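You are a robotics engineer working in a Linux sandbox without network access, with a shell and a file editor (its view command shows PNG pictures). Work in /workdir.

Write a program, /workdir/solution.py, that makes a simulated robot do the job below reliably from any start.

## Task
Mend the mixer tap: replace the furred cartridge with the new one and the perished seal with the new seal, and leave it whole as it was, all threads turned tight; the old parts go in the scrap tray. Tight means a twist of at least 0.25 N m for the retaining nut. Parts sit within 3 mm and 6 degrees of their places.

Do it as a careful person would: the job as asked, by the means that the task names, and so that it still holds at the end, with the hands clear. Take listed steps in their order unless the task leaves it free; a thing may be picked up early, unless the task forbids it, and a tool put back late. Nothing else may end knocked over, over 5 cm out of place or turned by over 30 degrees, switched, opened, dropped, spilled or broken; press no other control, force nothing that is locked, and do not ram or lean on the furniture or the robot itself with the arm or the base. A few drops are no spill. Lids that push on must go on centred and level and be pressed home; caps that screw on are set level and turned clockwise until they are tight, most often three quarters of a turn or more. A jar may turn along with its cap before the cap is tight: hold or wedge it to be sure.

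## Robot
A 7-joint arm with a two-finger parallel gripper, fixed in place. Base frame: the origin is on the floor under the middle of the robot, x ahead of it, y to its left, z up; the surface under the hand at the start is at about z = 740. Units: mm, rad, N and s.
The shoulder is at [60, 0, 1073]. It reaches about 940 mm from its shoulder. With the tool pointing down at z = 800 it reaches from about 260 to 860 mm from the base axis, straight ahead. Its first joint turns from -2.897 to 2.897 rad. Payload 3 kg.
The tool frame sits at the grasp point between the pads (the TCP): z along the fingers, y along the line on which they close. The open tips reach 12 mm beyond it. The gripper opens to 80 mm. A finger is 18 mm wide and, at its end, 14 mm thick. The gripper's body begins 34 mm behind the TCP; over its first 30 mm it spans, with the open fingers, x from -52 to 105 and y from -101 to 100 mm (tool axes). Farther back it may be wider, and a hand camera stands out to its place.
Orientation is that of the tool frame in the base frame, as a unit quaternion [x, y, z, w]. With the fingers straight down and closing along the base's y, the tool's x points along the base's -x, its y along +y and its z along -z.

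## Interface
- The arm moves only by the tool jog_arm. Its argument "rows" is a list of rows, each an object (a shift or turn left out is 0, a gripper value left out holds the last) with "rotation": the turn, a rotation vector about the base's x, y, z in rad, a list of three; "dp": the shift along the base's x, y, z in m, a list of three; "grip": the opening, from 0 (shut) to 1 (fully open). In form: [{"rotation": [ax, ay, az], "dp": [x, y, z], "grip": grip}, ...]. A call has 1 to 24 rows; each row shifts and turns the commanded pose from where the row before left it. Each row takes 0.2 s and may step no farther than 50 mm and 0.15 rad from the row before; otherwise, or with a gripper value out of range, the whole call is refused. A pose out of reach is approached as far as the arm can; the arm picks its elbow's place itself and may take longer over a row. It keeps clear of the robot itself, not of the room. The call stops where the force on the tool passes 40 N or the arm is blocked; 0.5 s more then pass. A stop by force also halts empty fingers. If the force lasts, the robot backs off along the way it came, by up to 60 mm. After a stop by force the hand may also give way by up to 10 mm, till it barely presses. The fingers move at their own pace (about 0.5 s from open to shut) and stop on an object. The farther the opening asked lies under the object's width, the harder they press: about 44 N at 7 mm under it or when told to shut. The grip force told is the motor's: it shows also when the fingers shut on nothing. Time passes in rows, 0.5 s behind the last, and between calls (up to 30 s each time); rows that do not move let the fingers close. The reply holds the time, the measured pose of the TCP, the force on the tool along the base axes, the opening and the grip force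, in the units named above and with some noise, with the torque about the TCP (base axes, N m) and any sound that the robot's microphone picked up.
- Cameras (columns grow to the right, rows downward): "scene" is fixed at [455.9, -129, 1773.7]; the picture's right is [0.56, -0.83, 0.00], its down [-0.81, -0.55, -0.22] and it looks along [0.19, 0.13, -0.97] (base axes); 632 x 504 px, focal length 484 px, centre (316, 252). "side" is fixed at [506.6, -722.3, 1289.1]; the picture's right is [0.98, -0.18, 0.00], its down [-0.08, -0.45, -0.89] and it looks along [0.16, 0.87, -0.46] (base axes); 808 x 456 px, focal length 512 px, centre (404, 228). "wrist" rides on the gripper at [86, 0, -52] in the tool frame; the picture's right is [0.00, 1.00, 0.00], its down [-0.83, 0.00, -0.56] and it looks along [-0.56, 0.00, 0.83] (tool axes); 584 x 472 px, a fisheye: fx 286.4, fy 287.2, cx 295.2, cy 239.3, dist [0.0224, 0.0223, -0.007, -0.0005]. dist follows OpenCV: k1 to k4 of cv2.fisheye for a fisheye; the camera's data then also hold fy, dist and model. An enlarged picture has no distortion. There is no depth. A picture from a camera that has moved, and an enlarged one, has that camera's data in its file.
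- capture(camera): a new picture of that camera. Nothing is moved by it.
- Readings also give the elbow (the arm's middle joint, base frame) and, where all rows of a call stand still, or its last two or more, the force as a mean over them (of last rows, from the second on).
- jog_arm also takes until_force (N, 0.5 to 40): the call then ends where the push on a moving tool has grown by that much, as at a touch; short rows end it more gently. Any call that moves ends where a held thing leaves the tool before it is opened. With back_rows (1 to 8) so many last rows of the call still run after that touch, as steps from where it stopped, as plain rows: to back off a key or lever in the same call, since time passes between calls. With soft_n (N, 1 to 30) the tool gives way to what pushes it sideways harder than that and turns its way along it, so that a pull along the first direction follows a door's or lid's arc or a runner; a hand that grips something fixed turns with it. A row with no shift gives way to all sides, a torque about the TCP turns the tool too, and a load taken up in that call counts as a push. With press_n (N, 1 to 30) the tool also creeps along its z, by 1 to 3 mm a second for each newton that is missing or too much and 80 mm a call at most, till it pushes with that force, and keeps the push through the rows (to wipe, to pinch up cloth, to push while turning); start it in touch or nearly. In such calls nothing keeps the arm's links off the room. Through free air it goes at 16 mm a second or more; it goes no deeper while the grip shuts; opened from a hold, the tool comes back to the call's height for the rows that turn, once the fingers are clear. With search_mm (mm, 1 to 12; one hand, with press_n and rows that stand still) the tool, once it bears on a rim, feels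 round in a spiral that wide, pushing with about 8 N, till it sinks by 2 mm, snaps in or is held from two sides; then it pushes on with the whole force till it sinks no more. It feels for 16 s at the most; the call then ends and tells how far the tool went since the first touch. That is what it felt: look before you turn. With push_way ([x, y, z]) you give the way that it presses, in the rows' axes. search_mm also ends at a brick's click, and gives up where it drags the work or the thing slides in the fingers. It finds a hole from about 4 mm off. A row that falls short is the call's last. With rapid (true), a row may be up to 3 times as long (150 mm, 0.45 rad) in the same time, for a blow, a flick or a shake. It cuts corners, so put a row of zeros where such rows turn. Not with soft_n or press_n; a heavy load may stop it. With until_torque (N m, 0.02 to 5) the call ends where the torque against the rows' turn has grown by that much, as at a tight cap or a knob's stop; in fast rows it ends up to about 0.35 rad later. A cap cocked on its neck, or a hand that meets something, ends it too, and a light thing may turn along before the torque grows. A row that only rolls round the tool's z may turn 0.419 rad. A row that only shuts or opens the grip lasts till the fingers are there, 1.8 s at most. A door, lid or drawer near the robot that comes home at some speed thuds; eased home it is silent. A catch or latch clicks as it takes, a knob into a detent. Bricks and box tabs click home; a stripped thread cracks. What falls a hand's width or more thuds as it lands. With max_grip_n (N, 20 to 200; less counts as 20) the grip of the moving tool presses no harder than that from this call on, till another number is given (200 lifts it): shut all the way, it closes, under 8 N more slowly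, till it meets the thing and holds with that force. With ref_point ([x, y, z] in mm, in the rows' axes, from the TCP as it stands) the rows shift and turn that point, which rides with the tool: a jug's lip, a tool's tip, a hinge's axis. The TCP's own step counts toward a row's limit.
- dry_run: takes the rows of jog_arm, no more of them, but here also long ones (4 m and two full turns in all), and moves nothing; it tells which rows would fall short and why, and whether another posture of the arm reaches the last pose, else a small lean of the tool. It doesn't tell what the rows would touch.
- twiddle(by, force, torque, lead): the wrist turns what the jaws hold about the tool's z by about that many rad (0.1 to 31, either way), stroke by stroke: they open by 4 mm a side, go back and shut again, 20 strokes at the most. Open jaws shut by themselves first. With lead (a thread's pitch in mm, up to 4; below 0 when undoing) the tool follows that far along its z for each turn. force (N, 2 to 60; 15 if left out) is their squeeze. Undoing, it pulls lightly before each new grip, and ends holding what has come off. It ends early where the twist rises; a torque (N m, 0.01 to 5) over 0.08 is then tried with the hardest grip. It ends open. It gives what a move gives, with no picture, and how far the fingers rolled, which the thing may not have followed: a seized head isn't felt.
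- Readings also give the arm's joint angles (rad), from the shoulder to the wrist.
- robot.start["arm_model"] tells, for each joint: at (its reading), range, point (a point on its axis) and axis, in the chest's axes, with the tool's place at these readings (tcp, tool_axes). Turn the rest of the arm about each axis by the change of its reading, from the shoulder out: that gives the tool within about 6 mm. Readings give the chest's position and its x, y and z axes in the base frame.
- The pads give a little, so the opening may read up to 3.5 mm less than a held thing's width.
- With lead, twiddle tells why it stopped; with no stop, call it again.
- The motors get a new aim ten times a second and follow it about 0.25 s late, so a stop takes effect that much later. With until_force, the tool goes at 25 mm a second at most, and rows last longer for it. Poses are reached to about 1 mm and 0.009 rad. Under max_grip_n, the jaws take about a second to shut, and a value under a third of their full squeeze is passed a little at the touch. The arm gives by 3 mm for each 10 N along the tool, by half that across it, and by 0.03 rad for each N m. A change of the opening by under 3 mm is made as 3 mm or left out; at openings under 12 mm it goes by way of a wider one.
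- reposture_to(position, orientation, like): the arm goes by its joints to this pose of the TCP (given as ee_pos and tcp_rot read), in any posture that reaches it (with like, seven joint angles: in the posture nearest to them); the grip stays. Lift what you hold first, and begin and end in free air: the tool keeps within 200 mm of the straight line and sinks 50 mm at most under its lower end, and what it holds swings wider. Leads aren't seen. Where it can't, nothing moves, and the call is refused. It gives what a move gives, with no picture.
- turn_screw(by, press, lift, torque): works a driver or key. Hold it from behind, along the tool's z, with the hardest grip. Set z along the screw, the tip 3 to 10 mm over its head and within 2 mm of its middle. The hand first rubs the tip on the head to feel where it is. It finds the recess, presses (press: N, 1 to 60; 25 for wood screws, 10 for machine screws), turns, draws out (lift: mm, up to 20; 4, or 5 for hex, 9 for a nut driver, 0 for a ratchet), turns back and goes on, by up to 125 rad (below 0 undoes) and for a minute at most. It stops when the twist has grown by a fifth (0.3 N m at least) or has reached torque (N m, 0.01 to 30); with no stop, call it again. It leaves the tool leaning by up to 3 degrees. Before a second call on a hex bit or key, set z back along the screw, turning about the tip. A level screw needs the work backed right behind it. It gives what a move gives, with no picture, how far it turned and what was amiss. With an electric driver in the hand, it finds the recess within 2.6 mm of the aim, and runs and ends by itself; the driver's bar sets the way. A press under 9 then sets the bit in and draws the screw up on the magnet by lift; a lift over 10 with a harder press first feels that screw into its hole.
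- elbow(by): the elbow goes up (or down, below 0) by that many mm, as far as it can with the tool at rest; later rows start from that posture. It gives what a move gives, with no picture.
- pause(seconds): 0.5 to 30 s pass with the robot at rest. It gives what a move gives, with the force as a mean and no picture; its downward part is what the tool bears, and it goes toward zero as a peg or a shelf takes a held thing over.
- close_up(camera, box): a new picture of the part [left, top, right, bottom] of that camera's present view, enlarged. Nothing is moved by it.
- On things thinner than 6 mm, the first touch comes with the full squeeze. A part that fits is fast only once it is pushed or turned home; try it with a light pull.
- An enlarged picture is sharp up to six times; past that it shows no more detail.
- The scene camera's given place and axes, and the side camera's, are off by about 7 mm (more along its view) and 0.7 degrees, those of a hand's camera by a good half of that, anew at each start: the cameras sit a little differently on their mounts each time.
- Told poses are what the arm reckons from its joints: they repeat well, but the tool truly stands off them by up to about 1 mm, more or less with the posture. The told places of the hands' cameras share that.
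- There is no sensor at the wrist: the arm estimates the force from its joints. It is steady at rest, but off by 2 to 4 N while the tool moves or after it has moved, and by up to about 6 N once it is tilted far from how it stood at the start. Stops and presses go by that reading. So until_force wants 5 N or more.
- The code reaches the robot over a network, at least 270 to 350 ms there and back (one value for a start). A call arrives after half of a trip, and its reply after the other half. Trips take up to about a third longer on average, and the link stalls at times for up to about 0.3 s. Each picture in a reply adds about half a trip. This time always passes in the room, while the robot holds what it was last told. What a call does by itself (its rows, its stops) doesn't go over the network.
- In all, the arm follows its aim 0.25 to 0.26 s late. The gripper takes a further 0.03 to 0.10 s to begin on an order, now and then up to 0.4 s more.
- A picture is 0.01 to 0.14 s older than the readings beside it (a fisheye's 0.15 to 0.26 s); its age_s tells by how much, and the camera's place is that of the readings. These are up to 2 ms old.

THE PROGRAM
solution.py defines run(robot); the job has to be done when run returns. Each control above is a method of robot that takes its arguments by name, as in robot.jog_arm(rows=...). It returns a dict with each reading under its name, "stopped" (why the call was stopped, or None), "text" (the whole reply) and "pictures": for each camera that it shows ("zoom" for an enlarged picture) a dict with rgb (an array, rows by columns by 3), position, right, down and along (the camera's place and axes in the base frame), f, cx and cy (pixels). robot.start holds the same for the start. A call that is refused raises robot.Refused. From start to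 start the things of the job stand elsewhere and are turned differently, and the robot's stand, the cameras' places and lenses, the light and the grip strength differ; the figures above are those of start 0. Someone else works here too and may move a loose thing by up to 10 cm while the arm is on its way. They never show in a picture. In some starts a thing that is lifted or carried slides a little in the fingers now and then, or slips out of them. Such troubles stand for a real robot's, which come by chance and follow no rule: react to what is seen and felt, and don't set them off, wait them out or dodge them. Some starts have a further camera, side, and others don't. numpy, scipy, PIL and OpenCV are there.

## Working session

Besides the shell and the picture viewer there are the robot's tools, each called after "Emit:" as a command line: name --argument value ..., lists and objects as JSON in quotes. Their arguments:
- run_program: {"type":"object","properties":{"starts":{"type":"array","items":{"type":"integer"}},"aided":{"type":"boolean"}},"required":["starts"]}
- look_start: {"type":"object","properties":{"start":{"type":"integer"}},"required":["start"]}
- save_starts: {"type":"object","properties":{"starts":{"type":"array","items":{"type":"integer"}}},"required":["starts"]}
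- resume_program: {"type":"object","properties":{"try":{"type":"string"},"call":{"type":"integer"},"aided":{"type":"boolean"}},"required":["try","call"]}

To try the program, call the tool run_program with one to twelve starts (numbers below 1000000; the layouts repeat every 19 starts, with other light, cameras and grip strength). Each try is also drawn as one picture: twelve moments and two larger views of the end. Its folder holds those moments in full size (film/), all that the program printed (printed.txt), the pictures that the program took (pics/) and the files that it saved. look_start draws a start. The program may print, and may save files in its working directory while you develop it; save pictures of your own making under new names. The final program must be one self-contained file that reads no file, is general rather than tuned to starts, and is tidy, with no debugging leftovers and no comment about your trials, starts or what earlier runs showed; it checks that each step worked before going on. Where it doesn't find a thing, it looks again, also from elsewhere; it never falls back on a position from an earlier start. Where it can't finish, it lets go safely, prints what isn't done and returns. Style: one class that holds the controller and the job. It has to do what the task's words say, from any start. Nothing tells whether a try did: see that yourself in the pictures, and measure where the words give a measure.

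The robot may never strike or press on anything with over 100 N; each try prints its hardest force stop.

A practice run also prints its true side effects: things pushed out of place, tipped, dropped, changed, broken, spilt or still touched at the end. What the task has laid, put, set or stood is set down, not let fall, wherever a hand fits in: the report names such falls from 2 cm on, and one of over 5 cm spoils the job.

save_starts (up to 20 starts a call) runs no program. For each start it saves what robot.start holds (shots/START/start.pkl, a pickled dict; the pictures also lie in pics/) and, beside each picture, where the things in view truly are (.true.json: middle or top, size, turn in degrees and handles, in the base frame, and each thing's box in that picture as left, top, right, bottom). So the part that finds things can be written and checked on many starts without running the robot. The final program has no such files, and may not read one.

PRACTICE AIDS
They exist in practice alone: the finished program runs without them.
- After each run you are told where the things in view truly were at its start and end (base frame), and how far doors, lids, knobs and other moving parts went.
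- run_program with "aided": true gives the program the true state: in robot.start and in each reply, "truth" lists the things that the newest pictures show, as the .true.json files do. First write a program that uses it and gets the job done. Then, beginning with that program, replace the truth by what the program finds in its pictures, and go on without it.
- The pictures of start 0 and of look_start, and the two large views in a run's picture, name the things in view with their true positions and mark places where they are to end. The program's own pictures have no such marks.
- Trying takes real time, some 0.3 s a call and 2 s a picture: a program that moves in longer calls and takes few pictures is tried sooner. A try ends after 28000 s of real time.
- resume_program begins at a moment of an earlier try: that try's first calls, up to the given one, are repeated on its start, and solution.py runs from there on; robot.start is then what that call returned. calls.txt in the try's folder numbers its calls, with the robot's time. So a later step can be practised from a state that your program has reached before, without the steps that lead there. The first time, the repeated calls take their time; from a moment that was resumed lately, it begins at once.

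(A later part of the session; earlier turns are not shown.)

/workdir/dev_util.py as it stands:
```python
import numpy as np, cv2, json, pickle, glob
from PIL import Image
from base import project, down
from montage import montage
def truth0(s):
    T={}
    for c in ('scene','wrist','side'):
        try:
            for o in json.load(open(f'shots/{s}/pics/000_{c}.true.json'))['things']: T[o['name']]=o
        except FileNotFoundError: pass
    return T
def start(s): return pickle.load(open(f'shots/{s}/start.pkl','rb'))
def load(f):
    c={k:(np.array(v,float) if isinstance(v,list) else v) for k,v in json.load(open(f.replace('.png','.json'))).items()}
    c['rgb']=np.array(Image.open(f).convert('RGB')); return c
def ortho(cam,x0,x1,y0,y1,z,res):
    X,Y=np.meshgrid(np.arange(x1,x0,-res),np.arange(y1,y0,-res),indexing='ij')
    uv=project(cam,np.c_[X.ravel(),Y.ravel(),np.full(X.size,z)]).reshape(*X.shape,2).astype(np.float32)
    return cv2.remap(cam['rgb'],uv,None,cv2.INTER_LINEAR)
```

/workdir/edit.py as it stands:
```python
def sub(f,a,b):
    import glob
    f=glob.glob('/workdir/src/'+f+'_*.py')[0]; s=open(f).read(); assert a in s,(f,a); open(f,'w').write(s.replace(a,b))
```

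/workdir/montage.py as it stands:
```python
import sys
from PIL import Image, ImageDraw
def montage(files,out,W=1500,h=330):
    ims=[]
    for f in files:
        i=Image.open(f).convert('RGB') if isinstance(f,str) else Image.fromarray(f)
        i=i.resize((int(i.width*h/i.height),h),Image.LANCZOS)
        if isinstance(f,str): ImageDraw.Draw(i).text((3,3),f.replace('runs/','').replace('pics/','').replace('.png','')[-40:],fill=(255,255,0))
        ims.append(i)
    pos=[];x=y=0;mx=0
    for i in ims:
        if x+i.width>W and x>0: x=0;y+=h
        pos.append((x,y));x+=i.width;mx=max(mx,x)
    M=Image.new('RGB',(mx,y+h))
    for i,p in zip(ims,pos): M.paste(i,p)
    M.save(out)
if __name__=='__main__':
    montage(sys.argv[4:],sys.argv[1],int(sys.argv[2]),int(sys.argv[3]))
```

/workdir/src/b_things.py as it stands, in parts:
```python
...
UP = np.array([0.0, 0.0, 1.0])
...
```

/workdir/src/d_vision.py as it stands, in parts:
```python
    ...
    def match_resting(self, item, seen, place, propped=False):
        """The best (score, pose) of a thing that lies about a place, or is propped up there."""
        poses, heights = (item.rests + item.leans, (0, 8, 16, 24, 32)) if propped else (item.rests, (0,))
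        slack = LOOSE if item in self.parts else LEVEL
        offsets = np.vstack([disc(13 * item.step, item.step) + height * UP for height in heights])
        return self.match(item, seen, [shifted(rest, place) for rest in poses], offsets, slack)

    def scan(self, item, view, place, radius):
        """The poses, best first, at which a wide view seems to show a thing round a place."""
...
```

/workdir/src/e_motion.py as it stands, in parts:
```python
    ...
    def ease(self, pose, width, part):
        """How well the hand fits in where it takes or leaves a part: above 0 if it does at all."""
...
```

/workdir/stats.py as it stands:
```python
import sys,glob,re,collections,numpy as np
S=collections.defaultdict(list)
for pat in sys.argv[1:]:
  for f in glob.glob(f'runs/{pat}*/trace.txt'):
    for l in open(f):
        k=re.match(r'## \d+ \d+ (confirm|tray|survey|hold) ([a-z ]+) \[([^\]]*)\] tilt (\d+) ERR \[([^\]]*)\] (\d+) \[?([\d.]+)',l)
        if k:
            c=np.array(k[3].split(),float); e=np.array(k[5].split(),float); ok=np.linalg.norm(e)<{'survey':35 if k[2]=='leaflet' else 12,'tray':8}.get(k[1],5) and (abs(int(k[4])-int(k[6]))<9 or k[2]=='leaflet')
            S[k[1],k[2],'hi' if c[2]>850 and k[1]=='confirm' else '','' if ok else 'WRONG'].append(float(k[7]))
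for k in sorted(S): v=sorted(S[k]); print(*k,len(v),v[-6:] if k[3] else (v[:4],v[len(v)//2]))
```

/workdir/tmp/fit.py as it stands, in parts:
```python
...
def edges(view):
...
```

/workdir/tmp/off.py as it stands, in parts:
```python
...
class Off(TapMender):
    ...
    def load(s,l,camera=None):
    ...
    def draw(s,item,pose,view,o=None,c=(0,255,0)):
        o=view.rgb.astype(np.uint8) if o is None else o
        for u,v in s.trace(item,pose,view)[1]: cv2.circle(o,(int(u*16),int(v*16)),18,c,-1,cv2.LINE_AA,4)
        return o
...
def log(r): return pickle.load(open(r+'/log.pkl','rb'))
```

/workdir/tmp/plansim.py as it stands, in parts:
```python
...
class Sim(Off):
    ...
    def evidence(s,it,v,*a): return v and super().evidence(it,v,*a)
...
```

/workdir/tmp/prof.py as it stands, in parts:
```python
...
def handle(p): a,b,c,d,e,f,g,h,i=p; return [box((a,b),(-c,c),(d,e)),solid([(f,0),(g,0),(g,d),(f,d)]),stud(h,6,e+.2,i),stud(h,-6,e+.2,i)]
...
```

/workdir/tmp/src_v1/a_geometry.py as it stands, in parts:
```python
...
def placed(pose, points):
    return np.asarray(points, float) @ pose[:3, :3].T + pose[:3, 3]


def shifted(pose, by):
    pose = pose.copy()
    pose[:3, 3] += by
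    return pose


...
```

```bash
cd /workdir && cat src/g_handling.py
```

```text
    # ---- Choosing where to grip a part and where to leave it

    def seat_targets(self, part):
        """Like the other lists of targets: (cost, pose of the part, most lean of the tool)."""
        yaws = YAWS if part.round else [0]
        return [(5 * abs(yaw), self.seat_of(part) @ frame(yaw=yaw), 0.36) for yaw in yaws]

    def tray_targets(self, part):
        targets = []
        for x, y, yaw, pitch in product((-34, -18, 0, 18, 34), (-20, 0, 20), YAWS, sum(part.turns, ())):
            pose = self.tray.pose @ frame((x, y, 4)) @ resting(part.skin, part.middle, yaw, pitch)
            points = placed(pose, part.skin)
            if self.room(points + 9 * UP, part) > 7 and self.room(points, part, self.tray) > 6:
                targets.append((np.hypot(x - (18 if part.shape is SEAL else -18), y) / 2, pose, 0.8))
        return targets

    def gaps(self, places, part, height=0):
        """How far some places lie, seen from above, from the other things over a height."""
        points = np.vstack([placed(item.pose, item.skin) for item in self.things
                            if item is not part and item.pose is not None])
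        return cKDTree(points[points[:, 2] > self.table + height, :2]).query(places[..., :2])[0]

    def table_targets(self, part, pitches=None):
        """Free spots near the tap or, to turn a part to one of some pitches, where the arm is nimble."""
        places = placed(self.tap.pose, list(product(range(-320, -30, 20), range(-280, 281, 20), [0])))
        gaps, out = self.gaps(places, part) - part.size, norm(places[:, :2], axis=1)
        if pitches is None:
            costs = norm(places - self.tap.pose[:3, 3], axis=1) / 10 + np.maximum(85 - gaps, 0) / 2
        else:
            costs = abs(out - 520) / 10 + np.maximum(130 - gaps, 0) / 4
        costs += np.maximum(470 - out, 0) / 4 + np.maximum(400 - places[:, 0], 0) / 2
        targets, chosen = [], []
        for index in np.argsort(costs):
            place = places[index]
            if len(chosen) < 4 and gaps[index] > 20 and all(norm(place - other) > 70 for other in chosen):
                chosen.append(place)
                for yaw, pitch in product(YAWS, pitches or part.turns[0]):
                    pose = shifted(resting(part.skin, part.middle, yaw, pitch), place)
                    targets.append((costs[index] - costs.min(), pose, 1.4))
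        return targets

    def strain(self, pose):
        """How awkward a tool pose is for the arm."""
        lean = np.arccos(min(-pose[2, 2], 1))
        aside, below = self.bend(pose)
        backwards = max(0.3 - below - aside / 2, 0) * min(lean / 0.4, 1)
        turn = wrapped(heading(pose[:, 1]) - np.pi / 2 - heading(self.tap.pose[:, 0]))
        return 22 * lean + 10 * lean ** 2 + 80 * backwards + 2 * abs(turn)

    def access(self, pose, opening, part):
        """How well the open hand gets to a pose and away from it: above 0 if it does at all."""
        ease = self.ease(pose, opening, part) if self.reaches(pose) else 0
        free = ease > 0 and self.ease(pose @ frame(-20 * UP), opening, part) > 0
        return ease if free and self.can_hover(pose @ BACK, opening) else 0

    def goals(self, part, hold, width, targets):
        """The (cost, tool pose), best first, that leave a part at one of its targets."""
        back = inv(hold)
        is_off_axis = norm(back[:2, 3]) > 15
        options = [(cost + self.strain(pose @ back), pose @ back) for cost, pose, lean in targets
                   if -pose[2] @ back[:, 2] > np.cos(lean) and not (is_off_axis and self.on_tap(pose))]
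        return self.best(options, lambda pose: self.access(pose, width + 10, part), 18)

    def grasps(self, part):
        """The (cost, grasp) of the ways to grip a part across its axis."""
        axis = part.pose[:3, 2]
        lowest = placed(part.pose, part.skin)[:, 2].min()
        if not part.round:
            yaws = heading(part.pose[:, 1]) + np.array([-np.pi, np.pi]) / 2
        elif norm(axis[:2]) > 0.17:
            yaws = heading(axis) + np.array([0, np.pi])
        else:
            yaws = heading(self.tap.pose[:, 0]) + np.arange(24) * np.pi / 12
        for yaw, (rank, (x, z, width, floor)), slant in product(yaws, enumerate(part.grips), SLANTS):
            lean = wrapped(slant - np.arctan2(axis[0] * np.cos(yaw) + axis[1] * np.sin(yaw), axis[2]))
            if abs(lean) > 1.2:
                continue
            pose = tool_frame(placed(part.pose, (x, 0, max(z, floor + tip_reach(slant)))), yaw, lean)
            rise = max(0, lowest + tip_reach(lean) - pose[2, 3], self.table + 2 - placed(pose, HAND)[:, 2].min())
            pose = shifted(pose, UP * rise)
            hold = inv(pose) @ part.pose
            if part.round:
                hold = hold @ frame(yaw=heading(hold[1]) - np.pi / 2)
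            across, _, along = placed(hold, (x, 0, z))
            if abs(across) < 8 and along < 11.6:
                cost = self.strain(pose) + 8 * rank + rise + self.unrest * self.dice.random()
                is_flat = placed(part.pose, (x, 0, z))[2] < lowest + 5 < self.table + 22
                grasp = SimpleNamespace(pose=pose, width=width, hold=hold, is_flat=is_flat)
                yield cost, changed(grasp, opening=width + 20)
                yield cost + 4, changed(grasp, opening=width + 10)

    def plan(self, part, targets):
        """A grasp and the goal to which it can bring a part, or None."""
        known = {}

        def worth(grasp):
            key = (grasp.width, *np.round(grasp.hold[:3] / (0.1, 2, 0.1, 3)).flat)
            if known.get(key, 0) is None:
                return 0
            hand = placed(inv(part.pose), self.hand_at(grasp.pose, grasp.width + 3))
            ease = distance(part.shape, hand).min() > 0.3 and self.access(grasp.pose, grasp.opening, part)
            if ease > 0 and key not in known:
                known[key] = next(self.goals(part, grasp.hold, grasp.width, targets), None)
            return ease + max(120 - known[key][0], 0) if ease > 0 and known[key] else 0

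        for _, grasp in islice(self.best(self.grasps(part), worth, 138), 30):
            if self.can_follow(grasp.pose @ BACK, grasp.pose):
                for _, goal in islice(self.goals(part, grasp.hold, grasp.width, targets), 8):
                    way = [grasp.pose, shifted(grasp.pose, 40 * UP), shifted(goal, 40 * UP), goal]
                    if self.can_follow(grasp.pose @ BACK, *way, goal @ BACK):
                        return grasp, goal
        return None

    # ---- Handling parts

    def take(self, part, grasp):
        self.note("take", part, self.coordinates(grasp.pose), grasp.opening)  # DEV
        self.grip(grasp.opening)
        self.travel(grasp.pose @ BACK)
        beyond = 3 * grasp.is_flat  # the tips feel for what a thin part lies on
        if self.feel(shifted(grasp.pose, -beyond * UP), step=5, force=7) > 3.5 + beyond:
            raise RuntimeError(f"the fingers met something on the way to the {part.name}")
        self.grip(0)
        if not -4 < self.width - grasp.width < 2.5:
            self.grip(grasp.opening)
            raise RuntimeError(f"the fingers missed the {part.name}")
        self.hold = shifted(grasp.hold, placed(inv(self.tool), grasp.pose[:3, 3]) * (1, 0, 1))
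        if part is self.nut and self.is_seated(part, 8, 0.25):
            self.unscrew()
        self.held, part.pose = part, None
        self.lift()

    def unscrew(self):
        if not any("come off" in self.command("twiddle", by=-25, force=40, lead=-1.5) for _ in range(4)):
            raise RuntimeError("the retaining nut did not come off")
        self.grip(0)

    def over(self, pose, height):
        """The lowest pose with free room that lies at least a height above another."""
        level = self.floor(pose, self.width, pose[2, 3] + height)
        if level is None:
            raise RuntimeError("there is no room for the hand")
        return shifted(pose, UP * (level - pose[2, 3]))

    def lift(self):
        """Raises the held part, after drawing it out from under whatever stands over it."""
        def is_clear(pose):
            return (self.reaches(pose, 2) and self.room(self.hand_at(pose, self.width)) > 1
                    and self.room(placed(pose @ self.hold, self.held.skin)) > -0.5)

        def is_way_out(corner):
            poses = self.between(raised, corner, 8) + self.between(corner, self.over(corner, 28), 8)
            return all(map(is_clear, poses))

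        if self.on_tap(self.tool @ self.hold):
            self.move(shifted(self.aim, 12 * UP), step=3)
        else:
            raised = shifted(self.aim, 5 * UP)
            corners = (shifted(raised, aside) for aside in disc(90, 15))
            self.move(raised, next(filter(is_way_out, corners), raised), step=5)
        self.move(self.over(self.aim, 28), step=12)

    def release(self):
        part, self.held = self.held, None
        part.pose = self.tool @ self.hold
        self.grip(self.width + 12)
        self.move(self.aim @ BACK, step=15)

    def set_down(self, goal):
        part = self.held
        self.note("set down", part, self.coordinates(goal))  # DEV
        target = goal @ self.hold
        self.travel(self.over(goal, 25))
        self.look_at_hold()
        if self.access(target @ inv(self.hold), self.width + 10, part) > 0:
            goal = target @ inv(self.hold)
            self.move(self.over(goal, 22), step=8)
        if not 0 < self.feel(shifted(goal, -16 * UP)) < 32:
            raise RuntimeError(f"the {part.name} found no footing")
        if part is self.handle and (goal @ self.hold)[2, 0] > 0.9:
            self.swing_down()
        self.release()

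    def swing_down(self):
        """Lowers the handle, which stands on its lever's tip, while it pivots between the pads."""
        start, grip = self.tool @ self.hold, (inv(self.hold)[0, 3], 0, self.handle.grips[0][1])
        yaw, pitch = self.coordinates(self.aim)[3:5]
        arc = []
        for share in np.linspace(0, 1, 9)[1:]:
            pose = start @ frame(LEVER_TIP, pitch=share * (HANDLE_REST - HANDLE_ON_TIP)) @ frame(-LEVER_TIP)
            arc.append(tool_frame(placed(pose, grip), yaw, -pitch * (1 - share)) @ frame(-placed(self.hold, grip)))
        self.move(*arc, step=5, until_force=18)
        self.hold = inv(self.tool) @ pose

    def push(self, part, strokes):
        """Pushes a part with the shut fingers along the best of some (cost, start of the tips, way)."""
        def worth(pose, way):
            ease = self.access(pose, 0, None)
            for share in (1, 0.75, 0.5, 0.25):
                further = shifted(pose, share * way)
                ease = ease > 0 and self.reaches(further) and min(ease, self.ease(further, 0, part))
            return ease

        options = []
        for (cost, start, way), yaw, lean in product(strokes, YAWS, (-1.1, -0.8, -0.4, 0, 0.3, 0.55)):
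            pose = tool_frame(start + 9 * abs(np.sin(lean)) * UP, yaw, lean) @ frame(-12 * UP)
            options.append((cost + self.strain(pose) + self.unrest * self.dice.random(), pose, way))
        _, pose, way = next(self.best(options, worth, 18), (0, None, None))
        if pose is None:
            raise RuntimeError(f"the hand can't get at the {part.name}")
        self.note("push", part, self.coordinates(pose), way)  # DEV
        self.grip(0)
        self.travel(pose @ BACK)
        if self.feel(pose, step=5, force=7) < 5:
            self.feel(shifted(self.aim, way), step=4, force=9)
            self.move(pose, step=10)
        self.move(pose @ BACK, step=15)
        part.last, part.pose = middle_of(part) + way / 2, None

    def tip_over(self, part):
        """Nudges the upper edge of the handle, which lies on its side, so that it rights itself."""
        edge = placed(part.pose, (-10, 19 * np.sign(part.pose[2, 1]), 19)) - 5 * UP
        way = unit(-part.pose[:3, 2] * (1, 1, 0))
        self.push(part, [(0, edge - 30 * way, 42 * way)])

    def shove(self, part):
        """Slides a part that the hand has no room to grip to where there is more."""
        points, middle = placed(part.pose, part.skin), middle_of(part)
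        longest = part.pose[:3, :3] @ (np.eye(3)[part.half.argmax()] * (part.half.max() - part.half[1]))
        strokes = []
        for bearing, length in product(YAWS, (25, 50, 75)):
            way = frame(yaw=bearing)[:3, 0]
            before, after = self.gaps(np.array([middle, middle + length * way]), part, 10)
            if after > before and all(self.room(points + gone * way + 2 * UP, part) > -1
                                      for gone in range(12, length, 12)):
                for share in (0, -1, 1) if norm(longest) > 10 else (0,):
                    aim = middle + share * longest
                    near = points[abs((points - aim) @ np.cross(way, UP)) < 10]
                    start = aim + way * (((near - aim) @ way).min() - 20)
                    start[2] = near[:, 2].min() + min(0.3 * np.ptp(near[:, 2]), 8)
                    strokes.append((max(70 - after, 0) + 15 * abs(share), start, (length + 8) * way))
        self.push(part, strokes)

    def fetch(self, part, targets):
        """Picks a part up, once it is freed and righted; gives the tool pose for one of its targets."""
        for _ in range(8):
            self.unwind()
            self.locate(part)
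            if part is self.handle and abs(part.pose[2, 1]) > 0.6:
                try:
                    self.tip_over(part)
                except RuntimeError:
                    self.shove(part)
                continue
            plan = self.plan(part, targets(part))
            if plan:
                self.take(part, plan[0])
                return plan[1]
            plans = (self.plan(part, self.table_targets(part, turn)) for turn in part.turns)
            plan = next(filter(None, plans), None)
            if plan:
                self.take(part, plan[0])
                self.set_down(plan[1])
            else:
                self.shove(part)
        raise RuntimeError(f"the {part.name} could not be gripped the right way")

    def let_go(self):
        """After a setback: sets down what is still held, and frees the hand."""
        part = self.held
        with suppress(RuntimeError):
            if part:
                self.lift()
                self.unwind()
                self.look_at_hold()
                stages = (self.goals(part, self.hold, self.width, self.table_targets(part, turn))
                          for turn in part.turns)
                for _, goal in islice(chain.from_iterable(stages), 1):
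                    self.set_down(goal)
        with suppress(RuntimeError):
            if self.held:
                self.feel(shifted(self.aim, UP * (self.table - self.aim[2, 3])))
                self.release()
        with suppress(RuntimeError):
            if self.reading["finger_force"] > 5 and not self.held:
                self.grip(self.width + 12)
            if self.free_room(self.tool, self.width) < 9:
                self.move(self.aim @ BACK, step=10)

    # ---- The job

    def take_off(self, part):
        self.set_down(self.fetch(part, self.table_targets))
        self.locate(part)

    def scrap(self, part):
        if part.pose is None:
            self.locate(part)
        if self.bears(self.tray, part) and not self.plan(part, self.tray_targets(part)):
            return
        self.travel(self.over(self.fetch(part, self.tray_targets), 70))
        self.track(self.tray, self.look())
        _, goal = next(self.goals(part, self.hold, self.width, self.tray_targets(part)), (0, None))
        if goal is None:
            raise RuntimeError("the hand can't get into the scrap tray")
        self.set_down(goal)
        self.track(self.tray, self.look())
        self.locate(part)
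        if not self.bears(self.tray, part):
            raise RuntimeError(f"the {part.name} is not in the scrap tray")

    def fit(self, part):
        if part.pose is not None and self.bears(self.block, part):
            self.track(self.block, next(self.wide_views(middle_of(self.block))))
        goal = self.fetch(part, self.seat_targets)
        seat = frame(self.seat_of(part)[:3, 3], heading((goal @ self.hold)[:, 0]))
        clear = (NECK_TOP if part.shape is CARTRIDGE else STEM_TOP) + 6 - part.seat
        self.travel(self.over(goal, clear))
        if not any(self.insert(part, seat, clear) for _ in range(3)):
            raise RuntimeError(f"the {part.name} did not go home")
        self.release()
        part.pose = shifted(seat, UP * THREAD * (part is self.nut))
        if not (self.confirm(part) and self.is_seated(part, 8 if part is self.nut else 2.8)):
            raise RuntimeError(f"the {part.name} does not sit right")

    def insert(self, part, seat, clear):
        """Lowers the held part onto its seat and pushes it home, or else draws it back up."""
        def proud():
            return (self.tool @ self.hold - seat)[2, 3]

        self.look_at_hold()
        goal = seat @ inv(self.hold)
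        if goal[2, 2] > -0.9 or self.ease(goal, self.width + 10, part) <= 0:
            raise RuntimeError(f"the {part.name} has slid too far in the fingers")
        self.heard = ""
        self.move(shifted(goal, clear * UP), step=8)
        self.feel(shifted(goal, -12 * UP))
        self.note("fit", part, proud(), self.heard)  # DEV
        give = 7 if part is self.nut else 3.5 if part.shape is SEAL else 6
        if proud() > give:
            self.command("jog_arm", rows=[STILL] * 4, press_n=10, search_mm=4, push_way=[0, 0, -1])
            self.note("search", part, proud(), self.reading["stopped"])  # DEV
            self.feel(shifted(self.aim, -(proud() + 12) * UP))
        if proud() < give and part is not self.nut:
            self.feel(shifted(self.aim, -30 * UP), step=1.5, force=24)
            self.note("press", part, proud(), self.heard)  # DEV
        if proud() < give and ("snap" in self.heard or part not in (self.dome, self.handle)):
            return True
        self.move(shifted(self.aim, (clear + 3 - proud()) * UP), step=6)
        return False

    def tighten(self):
        """Screws the nut down; it is set on anew if it is not square on its thread."""
        self.locate(self.nut)
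        if not self.is_seated(self.nut, 8):
            self.fit(self.nut)
        pose = self.tap.pose @ tool_frame(UP * (self.nut.seat + 21), 0)
        self.grip(self.nut.grips[0][2] + 16)
        self.travel(pose @ BACK)
        self.feel(pose, step=5)
        stops = (self.command("twiddle", by=25, force=30, lead=1.5, torque=TIGHT) for _ in range(4))
        stop = next(filter(None, stops), "")
        self.move(self.aim @ BACK, step=15)
        self.nut.pose = self.seat_of(self.nut)
        if "torque asked for" not in stop:
            raise RuntimeError("the retaining nut did not get tight")
        if not (self.confirm(self.nut) and self.is_seated(self.nut)):
            self.fit(self.nut)
            raise RuntimeError("the retaining nut jammed before it was down")

    def check_scrap(self):
        self.track(self.tray, next(self.wide_views(middle_of(self.tray))))
        for part in (self.old_seal, self.old_cartridge):
            self.locate(part)
            if not self.bears(self.tray, part):
                self.scrap(part)

    def persist(self, step, *arguments):
        """Tries a step, a little differently each time, till it works; tells whether it did."""
        for attempt in range(8):
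            self.unrest = 5 * max(attempt - 1, 0)
            try:
                if not self.held:
                    step(*arguments)
                    return True
            except RuntimeError as trouble:
                print(f"Setback: {trouble}.")
                self.note("SETBACK", trouble)  # DEV
            self.let_go()
        return False

    def mend(self):
        def each(words, step, *parts):
            return [(f"{words} the {part.name}", step, part) for part in parts]

        steps = [("find the tap", self.find_tap), ("find the spares and the scrap tray", self.survey),
                 *each("take off", self.take_off, self.handle, self.dome, self.nut),
                 *each("scrap", self.scrap, self.old_seal, self.old_cartridge),
                 *each("fit", self.fit, self.new_cartridge, self.new_seal, self.nut),
                 ("tighten the retaining nut", self.tighten),
                 *each("fit", self.fit, self.dome, self.handle),
                 ("check the scrap tray", self.check_scrap)]
        while steps and self.persist(*steps[0][1:]):
            del steps[0]
        with suppress(RuntimeError):
            if self.held:
                self.release()
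            self.travel(self.lookout(heading(self.aim[:, 3])))
        print(f"Not done: {', '.join(step[0] for step in steps)}." if steps else "The tap is mended.")


def run(robot):
    TapMender(robot).mend()
```

```bash
cd /workdir && cat src/z_dev.py && cat tmp/off.py tmp/cover.py tmp/dbg.py tr.py edit.py && ls runs | tail -12
```

```text
import pickle as _pickle, time as _time, traceback as _tb
from PIL import Image as _Image
np.set_printoptions(precision=1, suppress=True, linewidth=200)
_NAMES = {'handle': 'mixer handle', 'leaflet': 'tap leaflet'}


class Spy:
    def __init__(s, robot):
        s.r = robot; s.start = robot.start; s.Refused = robot.Refused; s.truth = {}; s.n = 0; s.f = open('trace.txt', 'w'); s.take(robot.start)
    def take(s, r):
        for t in r.get('truth') or []: s.truth[t['name']] = t
    def __getattr__(s, name):
        def call(**k):
            s.n += 1
            r = getattr(s.r, name)(**k); s.take(r)
            a = {x: (len(y) if x == 'rows' else y) for x, y in k.items()}
            print(s.n, name, a, *[r.get(x) for x in ('clock', 'ee_pos', 'contact_force', 'gripper_width', 'joint angles', 'heard', 'stopped', 'would fall short') if r.get(x) is not None], file=s.f, flush=True)
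            return r
        return call


class Dev(TapMender):
    shots = 0
    def note(s, *a, pose=None, seen=None):
        out = []
        for x in a:
            if isinstance(x, SimpleNamespace):
                p = pose if pose is not None else (s.tool @ s.hold if x is s.held else x.pose)
                out.append(x.name)
                if p is None: continue
                c = placed(p, x.middle); t = s.robot.truth.get(_NAMES.get(x.name, x.name))
                out += [c, 'tilt', round(np.degrees(np.arccos(np.clip(p[2, 2], -1, 1))))]
                if t and 'centre' in t and a[0] in ('survey', 'confirm', 'examine', 'examined', 'hold', 'tray'): out += ['ERR', c - t['centre'], t.get('tilt', 0)]
                if seen is not None:
                    o = seen.rgb.astype(np.uint8)
                    for u, v in s.trace(x, p, seen)[1]: cv2.circle(o, (int(u * 16), int(v * 16)), 20, (0, 255, 0), -1, cv2.LINE_AA, 4)
                    _Image.fromarray(o).save(f'o{s.robot.n:04d}_{a[0]}.jpg', quality=80)
            elif isinstance(x, np.ndarray) and x.shape == (6,): out += [x[:3], np.degrees(x[3:5]).round()]
            else: out.append(round(float(x), 2) if isinstance(x, (float, np.floating)) else x)
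        print('##', s.robot.n, round(_time.process_time()), *out, file=s.robot.f, flush=True)
    def view(s, picture, camera):
        s.log.append(dict(n=s.robot.n, camera=camera, pic=picture, p=s.reading['ee_pos'], q=s.reading['tcp_rot'], w=s.width, mount=s.mount, table=s.table, grey=dict(s.grey),
                          poses={t.name: t.pose for t in s.things}, held=s.held and s.held.name, hold=s.hold, truth=dict(s.robot.truth)))
        return super().view(picture, camera)
    def lift(s):
        super().lift()
        s.lifts += 1
        s.armed = s.lifts in s.drops
    def travel(s, goal):
        if s.armed and s.held:
            s.armed = False
            c = s.route(goal); poses = [s.aim]
            for g in c: poses += s.between(poses[-1], g, 30)
            rows = s.rows_through(poses)[:24]; k = int(s.rng.uniform(0.1, 0.9) * len(rows)); rows = rows[:k + 2]
            rows[k]['grip'] = (s.width + 10) / 80; s.aim = poses[len(rows)]
            s.note('INJECT', s.held, poses[k][:3, 3])
            s.command('jog_arm', rows=rows); s.grip(0)
        super().travel(goal)


def run(robot):
    m = Dev(Spy(robot)); m.log = []; m.lifts = 0; m.armed = False
    m.rng = np.random.default_rng(int(robot.start['pictures']['wrist']['rgb'].sum()))
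    m.drops = DROPS(m.rng)
    try: m.mend()
    finally:
        m.note('END', m.reading['clock']); _pickle.dump(m.log, open('log.pkl', 'wb'))
import sys,time,pickle,glob; sys.path.insert(0,'/workdir')
from montage import montage
from dev_util import truth0,start
from PIL import Image
exec(''.join(open(f).read() for f in sorted(glob.glob('/workdir/src/[a-y]_*.py'))))
np.set_printoptions(precision=1,suppress=True,linewidth=200)
class Off(TapMender):
    def note(s,*a,**k): pass
    def can_follow(s,*a): return True
    def load(s,l,camera=None):
        s.reading=dict(ee_pos=l['p'],tcp_rot=l['q'],gripper_width=l['w']); s.aim=s.tool
        p=l['pic']; camera=camera or l.get('camera') or ('wrist' if norm(p['position']-s.tool[:3,3])<130 else 'scene')
        if 'poses' in l:
            s.mount,s.table,s.grey,s.hold=l['mount'],l['table'],dict(l['grey']),l['hold']; s.held=l['held'] and s.by(l['held'])
            for t in s.things: t.pose=l['poses'][t.name]
        s.grey.setdefault(camera,np.median(p['rgb'][p['rgb'].max(2)>20],axis=0)); v=s.view(p,camera)
        if v.dist is not None and camera=='wrist': s.wide=v
        return v
    def reset(s):
        s.grey={}; s.mount=np.eye(4); s.held=None
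        for t in s.things: t.pose=None
    def by(s,n): return {t.name:t for t in s.things}[{'mixer handle':'handle','tap leaflet':'leaflet'}.get(n,n)]
    def draw(s,item,pose,view,o=None,c=(0,255,0)):
        o=view.rgb.astype(np.uint8) if o is None else o
        for u,v in s.trace(item,pose,view)[1]: cv2.circle(o,(int(u*16),int(v*16)),18,c,-1,cv2.LINE_AA,4)
        return o
t0=time.time(); m=Off(SimpleNamespace(start=start(0)))
RUNS=[f'runs/015_start{s}' for s in (1,2,3,5,10,14)]+[f'runs/016_start{s}' for s in (0,4,6,7,9,12,13,16)]
M=pickle.load(open('tmp/mounts.pkl','rb'))
def log(r): return pickle.load(open(r+'/log.pkl','rb'))
from plansim import *
seed,N=int(sys.argv[1]),int(sys.argv[2]); only=sys.argv[3:] 
for i in range(seed,seed+N):
    rng=np.random.default_rng(i); k=int(rng.integers(19)); s.setup(k); j=int(rng.choice([5,5,6,7,8,9,9,4,3,0])); f,p=steps(s)[j]
    for n,pose in pickle.load(open(f'tmp/st{k}.pkl','rb'))[j].items(): s.by(n).pose=pose
    tilts=np.round([r[2,2] for r in p.rests],2); tl=rng.choice(np.unique(tilts))
    if p.shape is CARTRIDGE: tl=0
    while 1:
        xy=(rng.uniform(-170,70),rng.uniform(-120,120),0); r=p.rests[rng.choice(np.nonzero(tilts==tl)[0])]
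        p.pose=shifted(r,placed(s.tap.pose,xy)); s.ground(p)
        if s.room(placed(p.pose,p.skin),p)>-0.3 and (p.pose[2,3]-r[2,3]<741 or abs(xy[0])<55 and abs(xy[1])<79): break
    d=f"{i} L{k} {f.__name__} {p.name} t{np.degrees(np.arccos(tl)):.0f} {np.round(xy[:2])} h{np.degrees(heading(r[:,2 if p.round else 0])):.0f}"
    t0=time.time()
    try: f(p); ok='ok'
    except (RuntimeError,AssertionError) as e: ok='FAIL '+str(e)
    print(d,ok,f'{time.time()-t0:.0f}s',show(s),flush=True)
import sys; i=sys.argv[1]; sys.argv=[0,i,1]
exec(open('tmp/cover.py').read().replace("try: f(p); ok='ok'","try: ok=''"))
import collections
C=collections.Counter(); good=[]
for c,g in sorted(s.grasps(p),key=lambda e:e[0]):
    hand=placed(inv(p.pose),s.hand_at(g.pose,g.width+3))
    r='self' if distance(p.shape,hand).min()<=.3 else 'reach' if not s.reaches(g.pose) else 'ease' if s.ease(g.pose,g.opening,p)<=0 else 'ease20' if s.ease(g.pose@frame(-20*UP),g.opening,p)<=0 else 'hover' if not s.can_hover(g.pose@BACK,g.opening) else 'ok'
    C[r]+=1
    if r=='ok': good.append(g)
print(C,[s.tag(g.pose) for g in good[::max(1,len(good)//12)]])
import sys,re
# tr.py run from to [all]
run=sys.argv[1]; a,b=int(sys.argv[2]),int(sys.argv[3]); full=len(sys.argv)>4
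for l in open(f'/workdir/runs/{run}/trace.txt'):
    w=l.split(); n=int(w[1] if w[0]=='##' else w[0])
    if a<=n<=b and (w[0]=='##' or full and "{'rows': 1} " not in l and w[1] not in('capture','close_up')):
        if not(full and sys.argv[4]=='j'): l=re.sub(r' \[[^\[\]]*,[^\[\]]*,[^\[\]]*,[^\[\]]*,[^\[\]]*,[^\[\]]*,[^\[\]]*\]','',l)
        l=l.replace('; the commanded pose is now the measured one','').replace('jog_arm ','').replace("'",'').replace('rows: ','').replace('(the readings are from after the stop)','')
        print(re.sub(' +',' ',l.strip())[:210])
def sub(f,a,b):
    import glob
    f=glob.glob('/workdir/src/'+f+'_*.py')[0]; s=open(f).read(); assert a in s,(f,a); open(f,'w').write(s.replace(a,b))
022_start6
022_start7
022_start8
022_start9
023_start10
023_start12
023_start15
023_start16
023_start17
023_start18
023_start4
023_start7
```

```bash
cd /workdir && grep -h "SETBACK" runs/023_*/trace.txt | sort | uniq -c; for r in runs/023_start*/; do echo $r; grep -n -B6 "slid too far" $r/trace.txt | grep "##" | cut -c1-250; done
```

```text
      1 ## 100 127 SETBACK the hand can't get at the handle
      1 ## 106 130 SETBACK the hand can't get at the handle
      1 ## 112 132 SETBACK the hand can't get at the handle
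      1 ## 153 69 SETBACK the furred cartridge slipped out of the fingers
      1 ## 204 84 SETBACK the retaining nut has slid too far in the fingers
      1 ## 209 70 SETBACK the retaining nut has slid too far in the fingers
      1 ## 211 74 SETBACK the retaining nut has slid too far in the fingers
      1 ## 221 89 SETBACK the fingers missed the retaining nut
      1 ## 246 99 SETBACK the retaining nut has slid too far in the fingers
      1 ## 50 45 SETBACK the handle slipped out of the fingers
      1 ## 75 113 SETBACK the hand can't get at the handle
      1 ## 82 116 SETBACK the hand can't get at the handle
      1 ## 88 119 SETBACK the hand can't get at the handle
      1 ## 88 43 SETBACK the retaining nut slipped out of the fingers
      1 ## 94 122 SETBACK the hand can't get at the handle
      1 ## 94 47 SETBACK the retaining nut slipped out of the fingers
runs/023_start10/
264-## 211 74 hold retaining nut [738.6 141.3 923. ] tilt 1 ERR [0.6 0.3 1. ] 0 0.84 [-0.1  0.9  0.7]
265:## 211 74 SETBACK the retaining nut has slid too far in the fingers
runs/023_start12/
runs/023_start15/
runs/023_start16/
runs/023_start17/
310-## 246 99 hold retaining nut [686.9  42.  923. ] tilt 0 ERR [-1.1  1.   1. ] 0 0.86 [-0.1  0.4  0.1]
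311:## 246 99 SETBACK the retaining nut has slid too far in the fingers
runs/023_start18/
256-## 204 84 hold retaining nut [788.9 140.6 922.2] tilt 0 ERR [0.9 0.6 0.2] 1 0.85 [-0.1  0.6  0. ]
257:## 204 84 SETBACK the retaining nut has slid too far in the fingers
runs/023_start4/
262-## 209 70 hold retaining nut [688.3  -9.2 922.3] tilt 1 ERR [1.3 0.8 1.3] 0 0.86 [0.1 0.5 0.1]
263:## 209 70 SETBACK the retaining nut has slid too far in the fingers
runs/023_start7/
```

```bash
cd /workdir && python3 - <<'E'
from edit import sub
sub('g',"self.ease(goal, self.width + 10, part) <= 0:\n            raise RuntimeError(f\"the {part.name} has slid","self.ease(shifted(goal, 3 * UP), self.width + 10, part) <= 0:\n            raise RuntimeError(f\"the {part.name} has slid")
E
python3 tr.py 023_start7 40 80; ls runs/023_start7 runs/023_start7/pics | head -60; cat tmp/t3.py; cat tmp/plansim.py
```

```text
## 40 43 examine new cartridge [ 745.8 -159.7 775.8] tilt 1 ERR [ 0.8 0.3 -0.2] 0 0.89
## 40 43 examined new cartridge [ 745.7 -159.5 775.5] tilt 0 ERR [ 0.7 0.5 -0.5] 0 0.88
## 43 44 confirm handle [658.9 40. 901.9] tilt 0 ERR [-0.1 0. -0.1] 0 0.86
## 43 44 take handle [658.9 40. 901.9] tilt 0 [687.9 40.1 908.6] [0. 9.] 59
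## 49 44 set down handle [658.7 41.6 942. ] tilt 0 [474.2 139. 759.8] [ 0. -4.]
## 50 45 SETBACK the handle slipped out of the fingers
## 57 76 examine handle [ 515.2 -184.1 750.6] tilt 61 ERR [ -53.8 -288.1 3.6] 13 0.71
## 60 86 examine handle [ 519.5 -164. 759.4] tilt 65 ERR [ -49.5 -268. 12.4] 13 0.46
## 60 86 examined handle [ 521.2 -185.2 740.7] tilt 62 ERR [ -47.8 -289.2 -6.3] 13 0.57
## 60 86 push handle [ 521.2 -185.2 740.7] tilt 62 [ 556.5 -177.2 765.7] [60. 0.] [-38.6 16.6 -0. ]
## 72 99 examine handle [ 517.8 -185.1 751.3] tilt 60 ERR [ -51.2 -289.1 4.3] 13 0.7
## 75 110 examine handle [ 518.9 -167.5 754.6] tilt 63 ERR [ -50.1 -271.5 7.6] 13 0.5
## 75 110 examined handle [ 523.4 -188.7 739.9] tilt 61 ERR [ -45.6 -292.7 -7.1] 13 0.66
## 75 113 SETBACK the hand cant get at the handle
## 79 113 confirm handle [ 524.4 -179.1 739.9] tilt 65 ERR [ -44.6 -283.1 -7.1] 13 0.48
runs/023_start7:
calls.txt
film
film.png
log.pkl
o0037_examine.jpg
o0040_examine.jpg
o0043_confirm.jpg
o0057_examine.jpg
o0060_examine.jpg
o0072_examine.jpg
o0075_examine.jpg
o0079_confirm.jpg
o0082_confirm.jpg
o0085_confirm.jpg
o0088_confirm.jpg
o0091_confirm.jpg
o0094_confirm.jpg
o0097_confirm.jpg
o0100_confirm.jpg
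o0103_confirm.jpg
o0106_confirm.jpg
o0109_confirm.jpg
o0112_confirm.jpg
pics
printed.txt
solution.py
trace.txt

runs/023_start7/pics:
000_scene.json
000_scene.png
000_side.json
000_side.png
000_wrist.json
000_wrist.png
003_wrist.json
003_wrist.png
007_wrist.json
007_wrist.png
011_wrist.json
011_wrist.png
015_wrist.json
015_wrist.png
019_wrist.json
019_wrist.png
022_wrist.json
022_wrist.png
026_wrist.json
026_wrist.png
031_wrist.json
031_wrist.png
035_wrist.json
035_wrist.png
039_wrist.json
039_wrist.png
043_wrist.json
043_wrist.png
047_zoom.json
047_zoom.png
from off import *
# dropped parts: wide scans + close matches
for r in RUNS[6:]:
    L=log(r); m.reset(); v=m.load([l for l in L if l['tag']=='over'][0]); m.mount=M[r][0]; m.tap.pose=M[r][1]; m.table=M[r][1][2,3]
    m.leaflet.pose=next(iter(m.scan(m.leaflet,v,placed(m.tap.pose,[220,0,0]),480)),None)
    for n in ('mixer handle','trim dome','retaining nut','perished seal','furred cartridge'):
        it=m.by(n); out=[]
        Z=[l for l in L if l['tag']=='zoom '+n]
        if not Z: continue
        t=Z[0]['truth'][n]; c=np.array(t['centre'])
        for l in [l for l in L if l['tag']=='lost '+n][:1]+[l for l in L if l['tag']=='far '+n]+[l for l in L if l['tag']=='scene3']:
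            t0=time.time(); P=m.scan(it,m.load(l),[x for x in L if x['tag']=='lost '+n][0]['p'],350)
            out.append(([int(norm(placed(p,it.middle)-c)) for p in P],m.scores[:1],round(time.time()-t0)))
        t0=time.time(); s,p=m.match_resting(it,m.evidence(it,m.load(Z[0])),np.r_[c[:2]+[12,-9],m.table],True)
        print(r[9:],n[:9],t['tilt'],*out,'|',round(s,2),placed(p,it.middle)-c,round(np.degrees(np.arccos(p[2,2]))),round(time.time()-t0),flush=True)
        it.pose=p
from off import *
import traceback,os
LF=pickle.load(open('tmp/lf.pkl','rb')) if os.path.exists('tmp/lf.pkl') else {}
class Sim(Off):
    def setup(s,k):
        s.reset(); T=truth0(k); s.reading=dict(start(k)); s.aim=s.tool; s.table=740; s.events=[]
        s.load(dict(p=s.reading['ee_pos'],q=s.reading['tcp_rot'],w=80,pic=s.reading['pictures']['wrist']))
        t=T['mixer handle']; y=np.radians(t['yaw']+90)
        s.tap.pose=frame([*t['centre'][:2],740],y)@frame((29,0,0))
        for p in s.parts[:5]: p.pose=s.seat_of(p)
        def put(it,n,dy=0,pitch=0):
            t=T[n]; it.pose=shifted(resting(it.skin,it.middle,np.radians(t['yaw']+dy),pitch),[*(t.get('centre') or t['top'])[:2],740])
        put(s.tray,'scrap'); put(s.new_cartridge,'new cartridge')
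        t=T['new seal']; s.block.pose=frame([*t['centre'][:2],740],np.radians(t['yaw']))@frame((-28,0,0))
        if k not in LF:
            for c in ('scene','wrist','side'):
                v=s.load(dict(p=s.reading['ee_pos'],q=s.reading['tcp_rot'],w=80,pic=start(k)['pictures'][c]),c)
                LF[k]=next(iter(s.scan(s.leaflet,v,placed(s.tap.pose,[220,0,0]),480)),None)
                if LF[k] is not None: break
            pickle.dump(LF,open('tmp/lf.pkl','wb'))
        s.leaflet.pose=LF[k]
        s.new_seal.pose=s.block.pose@frame(PEG)
    def set(s,pose): s.reading['ee_pos']=pose[:3,3].copy(); s.reading['tcp_rot']=Rotation.from_matrix(pose[:3,:3]).as_quat()
    def command(s,name,**k):
        s.set(s.aim)
        return 'come off torque asked for' if name=='twiddle' else ''
    def grip(s,o): s.reading['gripper_width']=s.w if o==0 else min(o,80)
    def tag(s,pose): c=s.coordinates(pose); return f' y{np.degrees(c[3]):.0f} l{-np.degrees(c[4]):.0f}'+('!' if s.bend(pose)[1]+s.bend(pose)[0]/2<.1 and abs(c[4])>.3 else '')
    def take(s,part,g):
        s.w=g.width-.5; s.events.append(f'{part.name.split()[-1][:4]}{s.tag(g.pose)} w{g.width:.0f}+{g.opening-g.width:.0f}'); super().take(part,g)
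        d=norm((s.aim-g.pose)[:2,3])
        if d>1: s.events[-1]+=f' drag{d:.0f}'
    def note(s,*a,**k):
        if a[0]=='push': s.way=a[3]; s.events.append(f'push y{np.degrees(a[2][3]):.0f} l{-np.degrees(a[2][4]):.0f} {a[3][:2].round()}')
    def push(s,part,strokes):
        s.w=0; p=part.pose; super().push(part,strokes); part.pose=shifted(p,s.way-8*unit(s.way))
        if len(strokes)==1 and part is s.handle: part.pose=shifted(resting(part.skin,part.middle,heading(p[:,0]),-.23),[*middle_of(part)[:2],740])
        s.ground(part)
    def ground(s,part):
        part.pose=shifted(part.pose,UP*(740-placed(part.pose,part.skin)[:,2].min()))
        while distance(TAP[:1],placed(inv(s.tap.pose)@part.pose,part.skin)).min()<0: part.pose=shifted(part.pose,UP)
    def unwind(s): pass
    def locate(s,part):
        n=len(list(islice(s.close_views(part,middle_of(part),50),2))); assert n==2,'views'
    def look_closely(s,*a): pass
    def evidence(s,it,v,*a): return v and super().evidence(it,v,*a)
    def set_down(s,goal):
        s.travel(s.over(goal,14)); s.move(goal); s.events[-1]+=f'>{goal[0,3]:.0f},{goal[1,3]:.0f}{s.tag(goal)}'
        if s.held is s.handle and (goal@s.hold)[2,0]>.9: s.swing_down(); s.events[-1]+=f' swing z{s.tool[2,3]:.0f}'
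        s.release()
    def scrap(s,part): goal=s.fetch(part,s.tray_targets); s.travel(s.over(goal,70)); s.set_down(goal)
    def fit(s,part): goal=s.fetch(part,s.seat_targets); s.travel(s.over(goal,30)); s.move(goal); s.events[-1]+=f'>FIT{s.tag(goal)}'; s.release()
s=Sim(SimpleNamespace(start=start(0)))
def steps(s): return [(s.take_off,p) for p in s.parts[:3]]+[(s.scrap,p) for p in s.parts[3:5]]+[(s.fit,p) for p in (s.new_cartridge,s.new_seal,s.nut,s.dome,s.handle)]
def show(s):
    import re
    return re.sub(r' y-?0 l-?0','',' | '.join(s.events)).replace('+20','')
if __name__=='__main__':
  for k in map(int,sys.argv[1:]):
    t0=time.time()
    try:
        s.setup(k); ST=[]
        for f,p in steps(s): ST.append({t.name:t.pose for t in s.things}); f(p)
        pickle.dump(ST,open(f'tmp/st{k}.pkl','wb'))
    except Exception as e: s.events.append('FAIL '+repr(e)+traceback.format_exc()[-300:])
    print(k,round(time.time()-t0),show(s),flush=True)
```

```bash
cd /workdir && cat > tmp/f1.py <<'E'
from off import *
L=log('runs/023_start7')
print([(l['n'],l['pic']['f']>400) for l in L][:25])
l=[l for l in L if 51<=l['n']<=56][0]; v=m.load(l); print(l['n'],l['truth']['mixer handle'])
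seen=m.evidence(m.handle,v)
c=np.array(l['truth']['mixer handle']['centre'])
s,p=m.match_resting(m.handle,seen,np.r_[c[:2],m.table]); print(s,placed(p,m.handle.middle))
o=m.draw(m.handle,p,v)
t0=time.time();P=m.scan(m.handle,v,np.array([600,90,900.]),450); print([placed(p,m.handle.middle) for p in P],m.scores,time.time()-t0)
for p in P: m.draw(m.handle,p,v,o,(255,0,0))
Image.fromarray(o).resize((1168,944)).save('tmp/a.png')
E
python3 tmp/f1.py; grep "^50 " runs/023_start7/trace.txt
```

```text
[(3, False), (6, False), (9, False), (12, False), (15, False), (18, False), (21, False), (25, False), (28, False), (31, False), (34, False), (37, True), (40, True), (43, True), (54, False), (57, True), (60, True), (69, False), (72, True), (75, True), (79, True), (82, True), (85, True), (88, True), (91, True)]
54 {'name': 'mixer handle', 'centre': [569.0, 104.0, 747.0], 'size': [39.0, 98.0, 22.0], 'yaw': -111.0, 'tilt': 13, 'foot_top_z': [725.0, 768.0]}
0.4103143599456291 [571.9 104.  745.5]
[array([ 520.6, -165.8,  755.2]), array([615. ,  68.3, 754.7]), array([577.8, 301. , 755. ])] [0.72, 0.41, 0.41, 0.41] 22.644578218460083
50 jog_arm {'rows': 24} 131.5 [578.0, 91.2, 882.8] [0.8, -2.6, -0.4] 0.0 [0.147, 0.25, 0.026, 2.274, 0.005, 0.665, 0.169] thud stopped in row 14: the held thing left the tool; the commanded pose is now the measured one
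```

View /workdir/tmp/a.png

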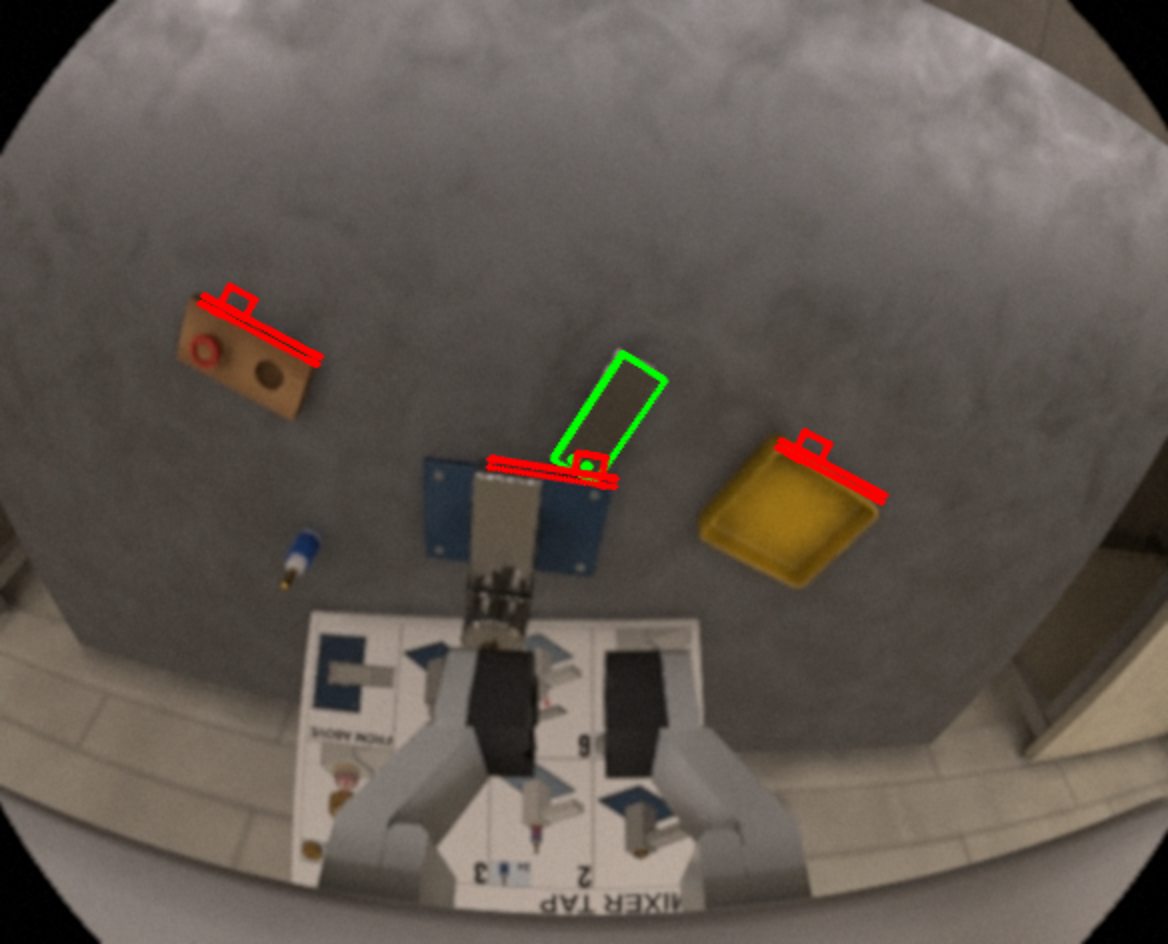

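```bash
cd /workdir && cat > tmp/f1.py <<'E'
from off import *
L=log('runs/023_start7')
l=[l for l in L if 51<=l['n']<=56][0]; v=m.load(l)
a=v.rgb.astype(np.uint8); b=a.copy(); b[v.edges[:,1].astype(int),v.edges[:,0].astype(int)]=(0,255,0)
c=np.clip((v.rgb-50)*4,0,255).astype(np.uint8)
o=np.hstack([x[130:280,230:380] for x in (a,c,b)])
Image.fromarray(o).resize((1350,450),0).save('tmp/a.png'); print(v.rgb[200:206,305:310].mean((0,1)),v.rgb[200:206,330:336].mean((0,1)),v.rgb[200:206,330:336].std((0,1)))
E
python3 tmp/f1.py; python3 stats.py 022 023
```

```text
[62.5 53.6 43.4] [75.2 69.3 64.1] [1.7 1.7 1.5]
confirm furred cartridge   27 ([0.79, 0.82, 0.82, 0.82], 0.85)
confirm furred cartridge hi  19 ([0.77, 0.77, 0.78, 0.79], 0.82)
confirm handle   42 ([0.78, 0.79, 0.8, 0.81], 0.91)
confirm handle  WRONG 12 [0.79, 0.79, 0.79, 0.8, 0.8, 0.8]
confirm handle hi  36 ([0.86, 0.86, 0.86, 0.87], 0.89)
confirm new cartridge   19 ([0.69, 0.7, 0.71, 0.82], 0.88)
confirm new cartridge  WRONG 2 [0.08, 0.17]
confirm new cartridge hi  18 ([0.84, 0.84, 0.85, 0.85], 0.86)
confirm new seal   18 ([0.95, 0.95, 0.95, 0.95], 0.96)
confirm new seal hi  17 ([0.72, 0.73, 0.73, 0.73], 0.74)
confirm new seal hi WRONG 5 [0.55, 0.55, 0.58, 0.59, 0.62]
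confirm perished seal   26 ([0.75, 0.95, 0.95, 0.96], 0.97)
confirm perished seal hi  19 ([0.73, 0.74, 0.74, 0.74], 0.74)
confirm retaining nut   41 ([0.91, 0.93, 0.93, 0.93], 0.95)
confirm retaining nut  WRONG 4 [0.0, 0.0, 0.0, 0.02]
confirm retaining nut hi  52 ([0.69, 0.72, 0.73, 0.74], 0.76)
confirm trim dome   43 ([0.93, 0.93, 0.93, 0.93], 0.95)
confirm trim dome  WRONG 4 [0.0, 0.0, 0.01, 0.03]
confirm trim dome hi  36 ([0.81, 0.81, 0.82, 0.82], 0.83)
hold furred cartridge   30 ([0.5, 0.55, 0.57, 0.65], 0.72)
hold furred cartridge  WRONG 1 [0.68]
hold handle   55 ([0.65, 0.68, 0.69, 0.69], 0.79)
hold handle  WRONG 1 [0.28]
hold new cartridge   27 ([0.02, 0.4, 0.46, 0.52], 0.73)
hold new cartridge  WRONG 10 [0.5, 0.52, 0.6, 0.65, 0.7, 0.71]
hold new seal   28 ([0.36, 0.4, 0.41, 0.44], 0.8)
hold new seal  WRONG 3 [0.76, 0.76, 0.81]
hold perished seal   30 ([0.38, 0.62, 0.65, 0.67], 0.83)
hold perished seal  WRONG 1 [0.81]
hold retaining nut   74 ([0.39, 0.53, 0.73, 0.74], 0.86)
hold trim dome   58 ([0.22, 0.73, 0.73, 0.76], 0.82)
survey leaflet   20 ([0.57, 0.59, 0.61, 0.64], 0.71)
survey new cartridge   11 ([0.38, 0.56, 0.59, 0.61], 0.62)
survey new cartridge  WRONG 1 [0.55]
survey scrap tray   20 ([0.69, 0.69, 0.7, 0.7], 0.73)
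survey spares block   20 ([0.73, 0.75, 0.76, 0.76], 0.79)
tray scrap tray   59 ([0.53, 0.53, 0.55, 0.55], 0.7)
tray spares block   7 ([0.78, 0.78, 0.79, 0.79], 0.79)
```

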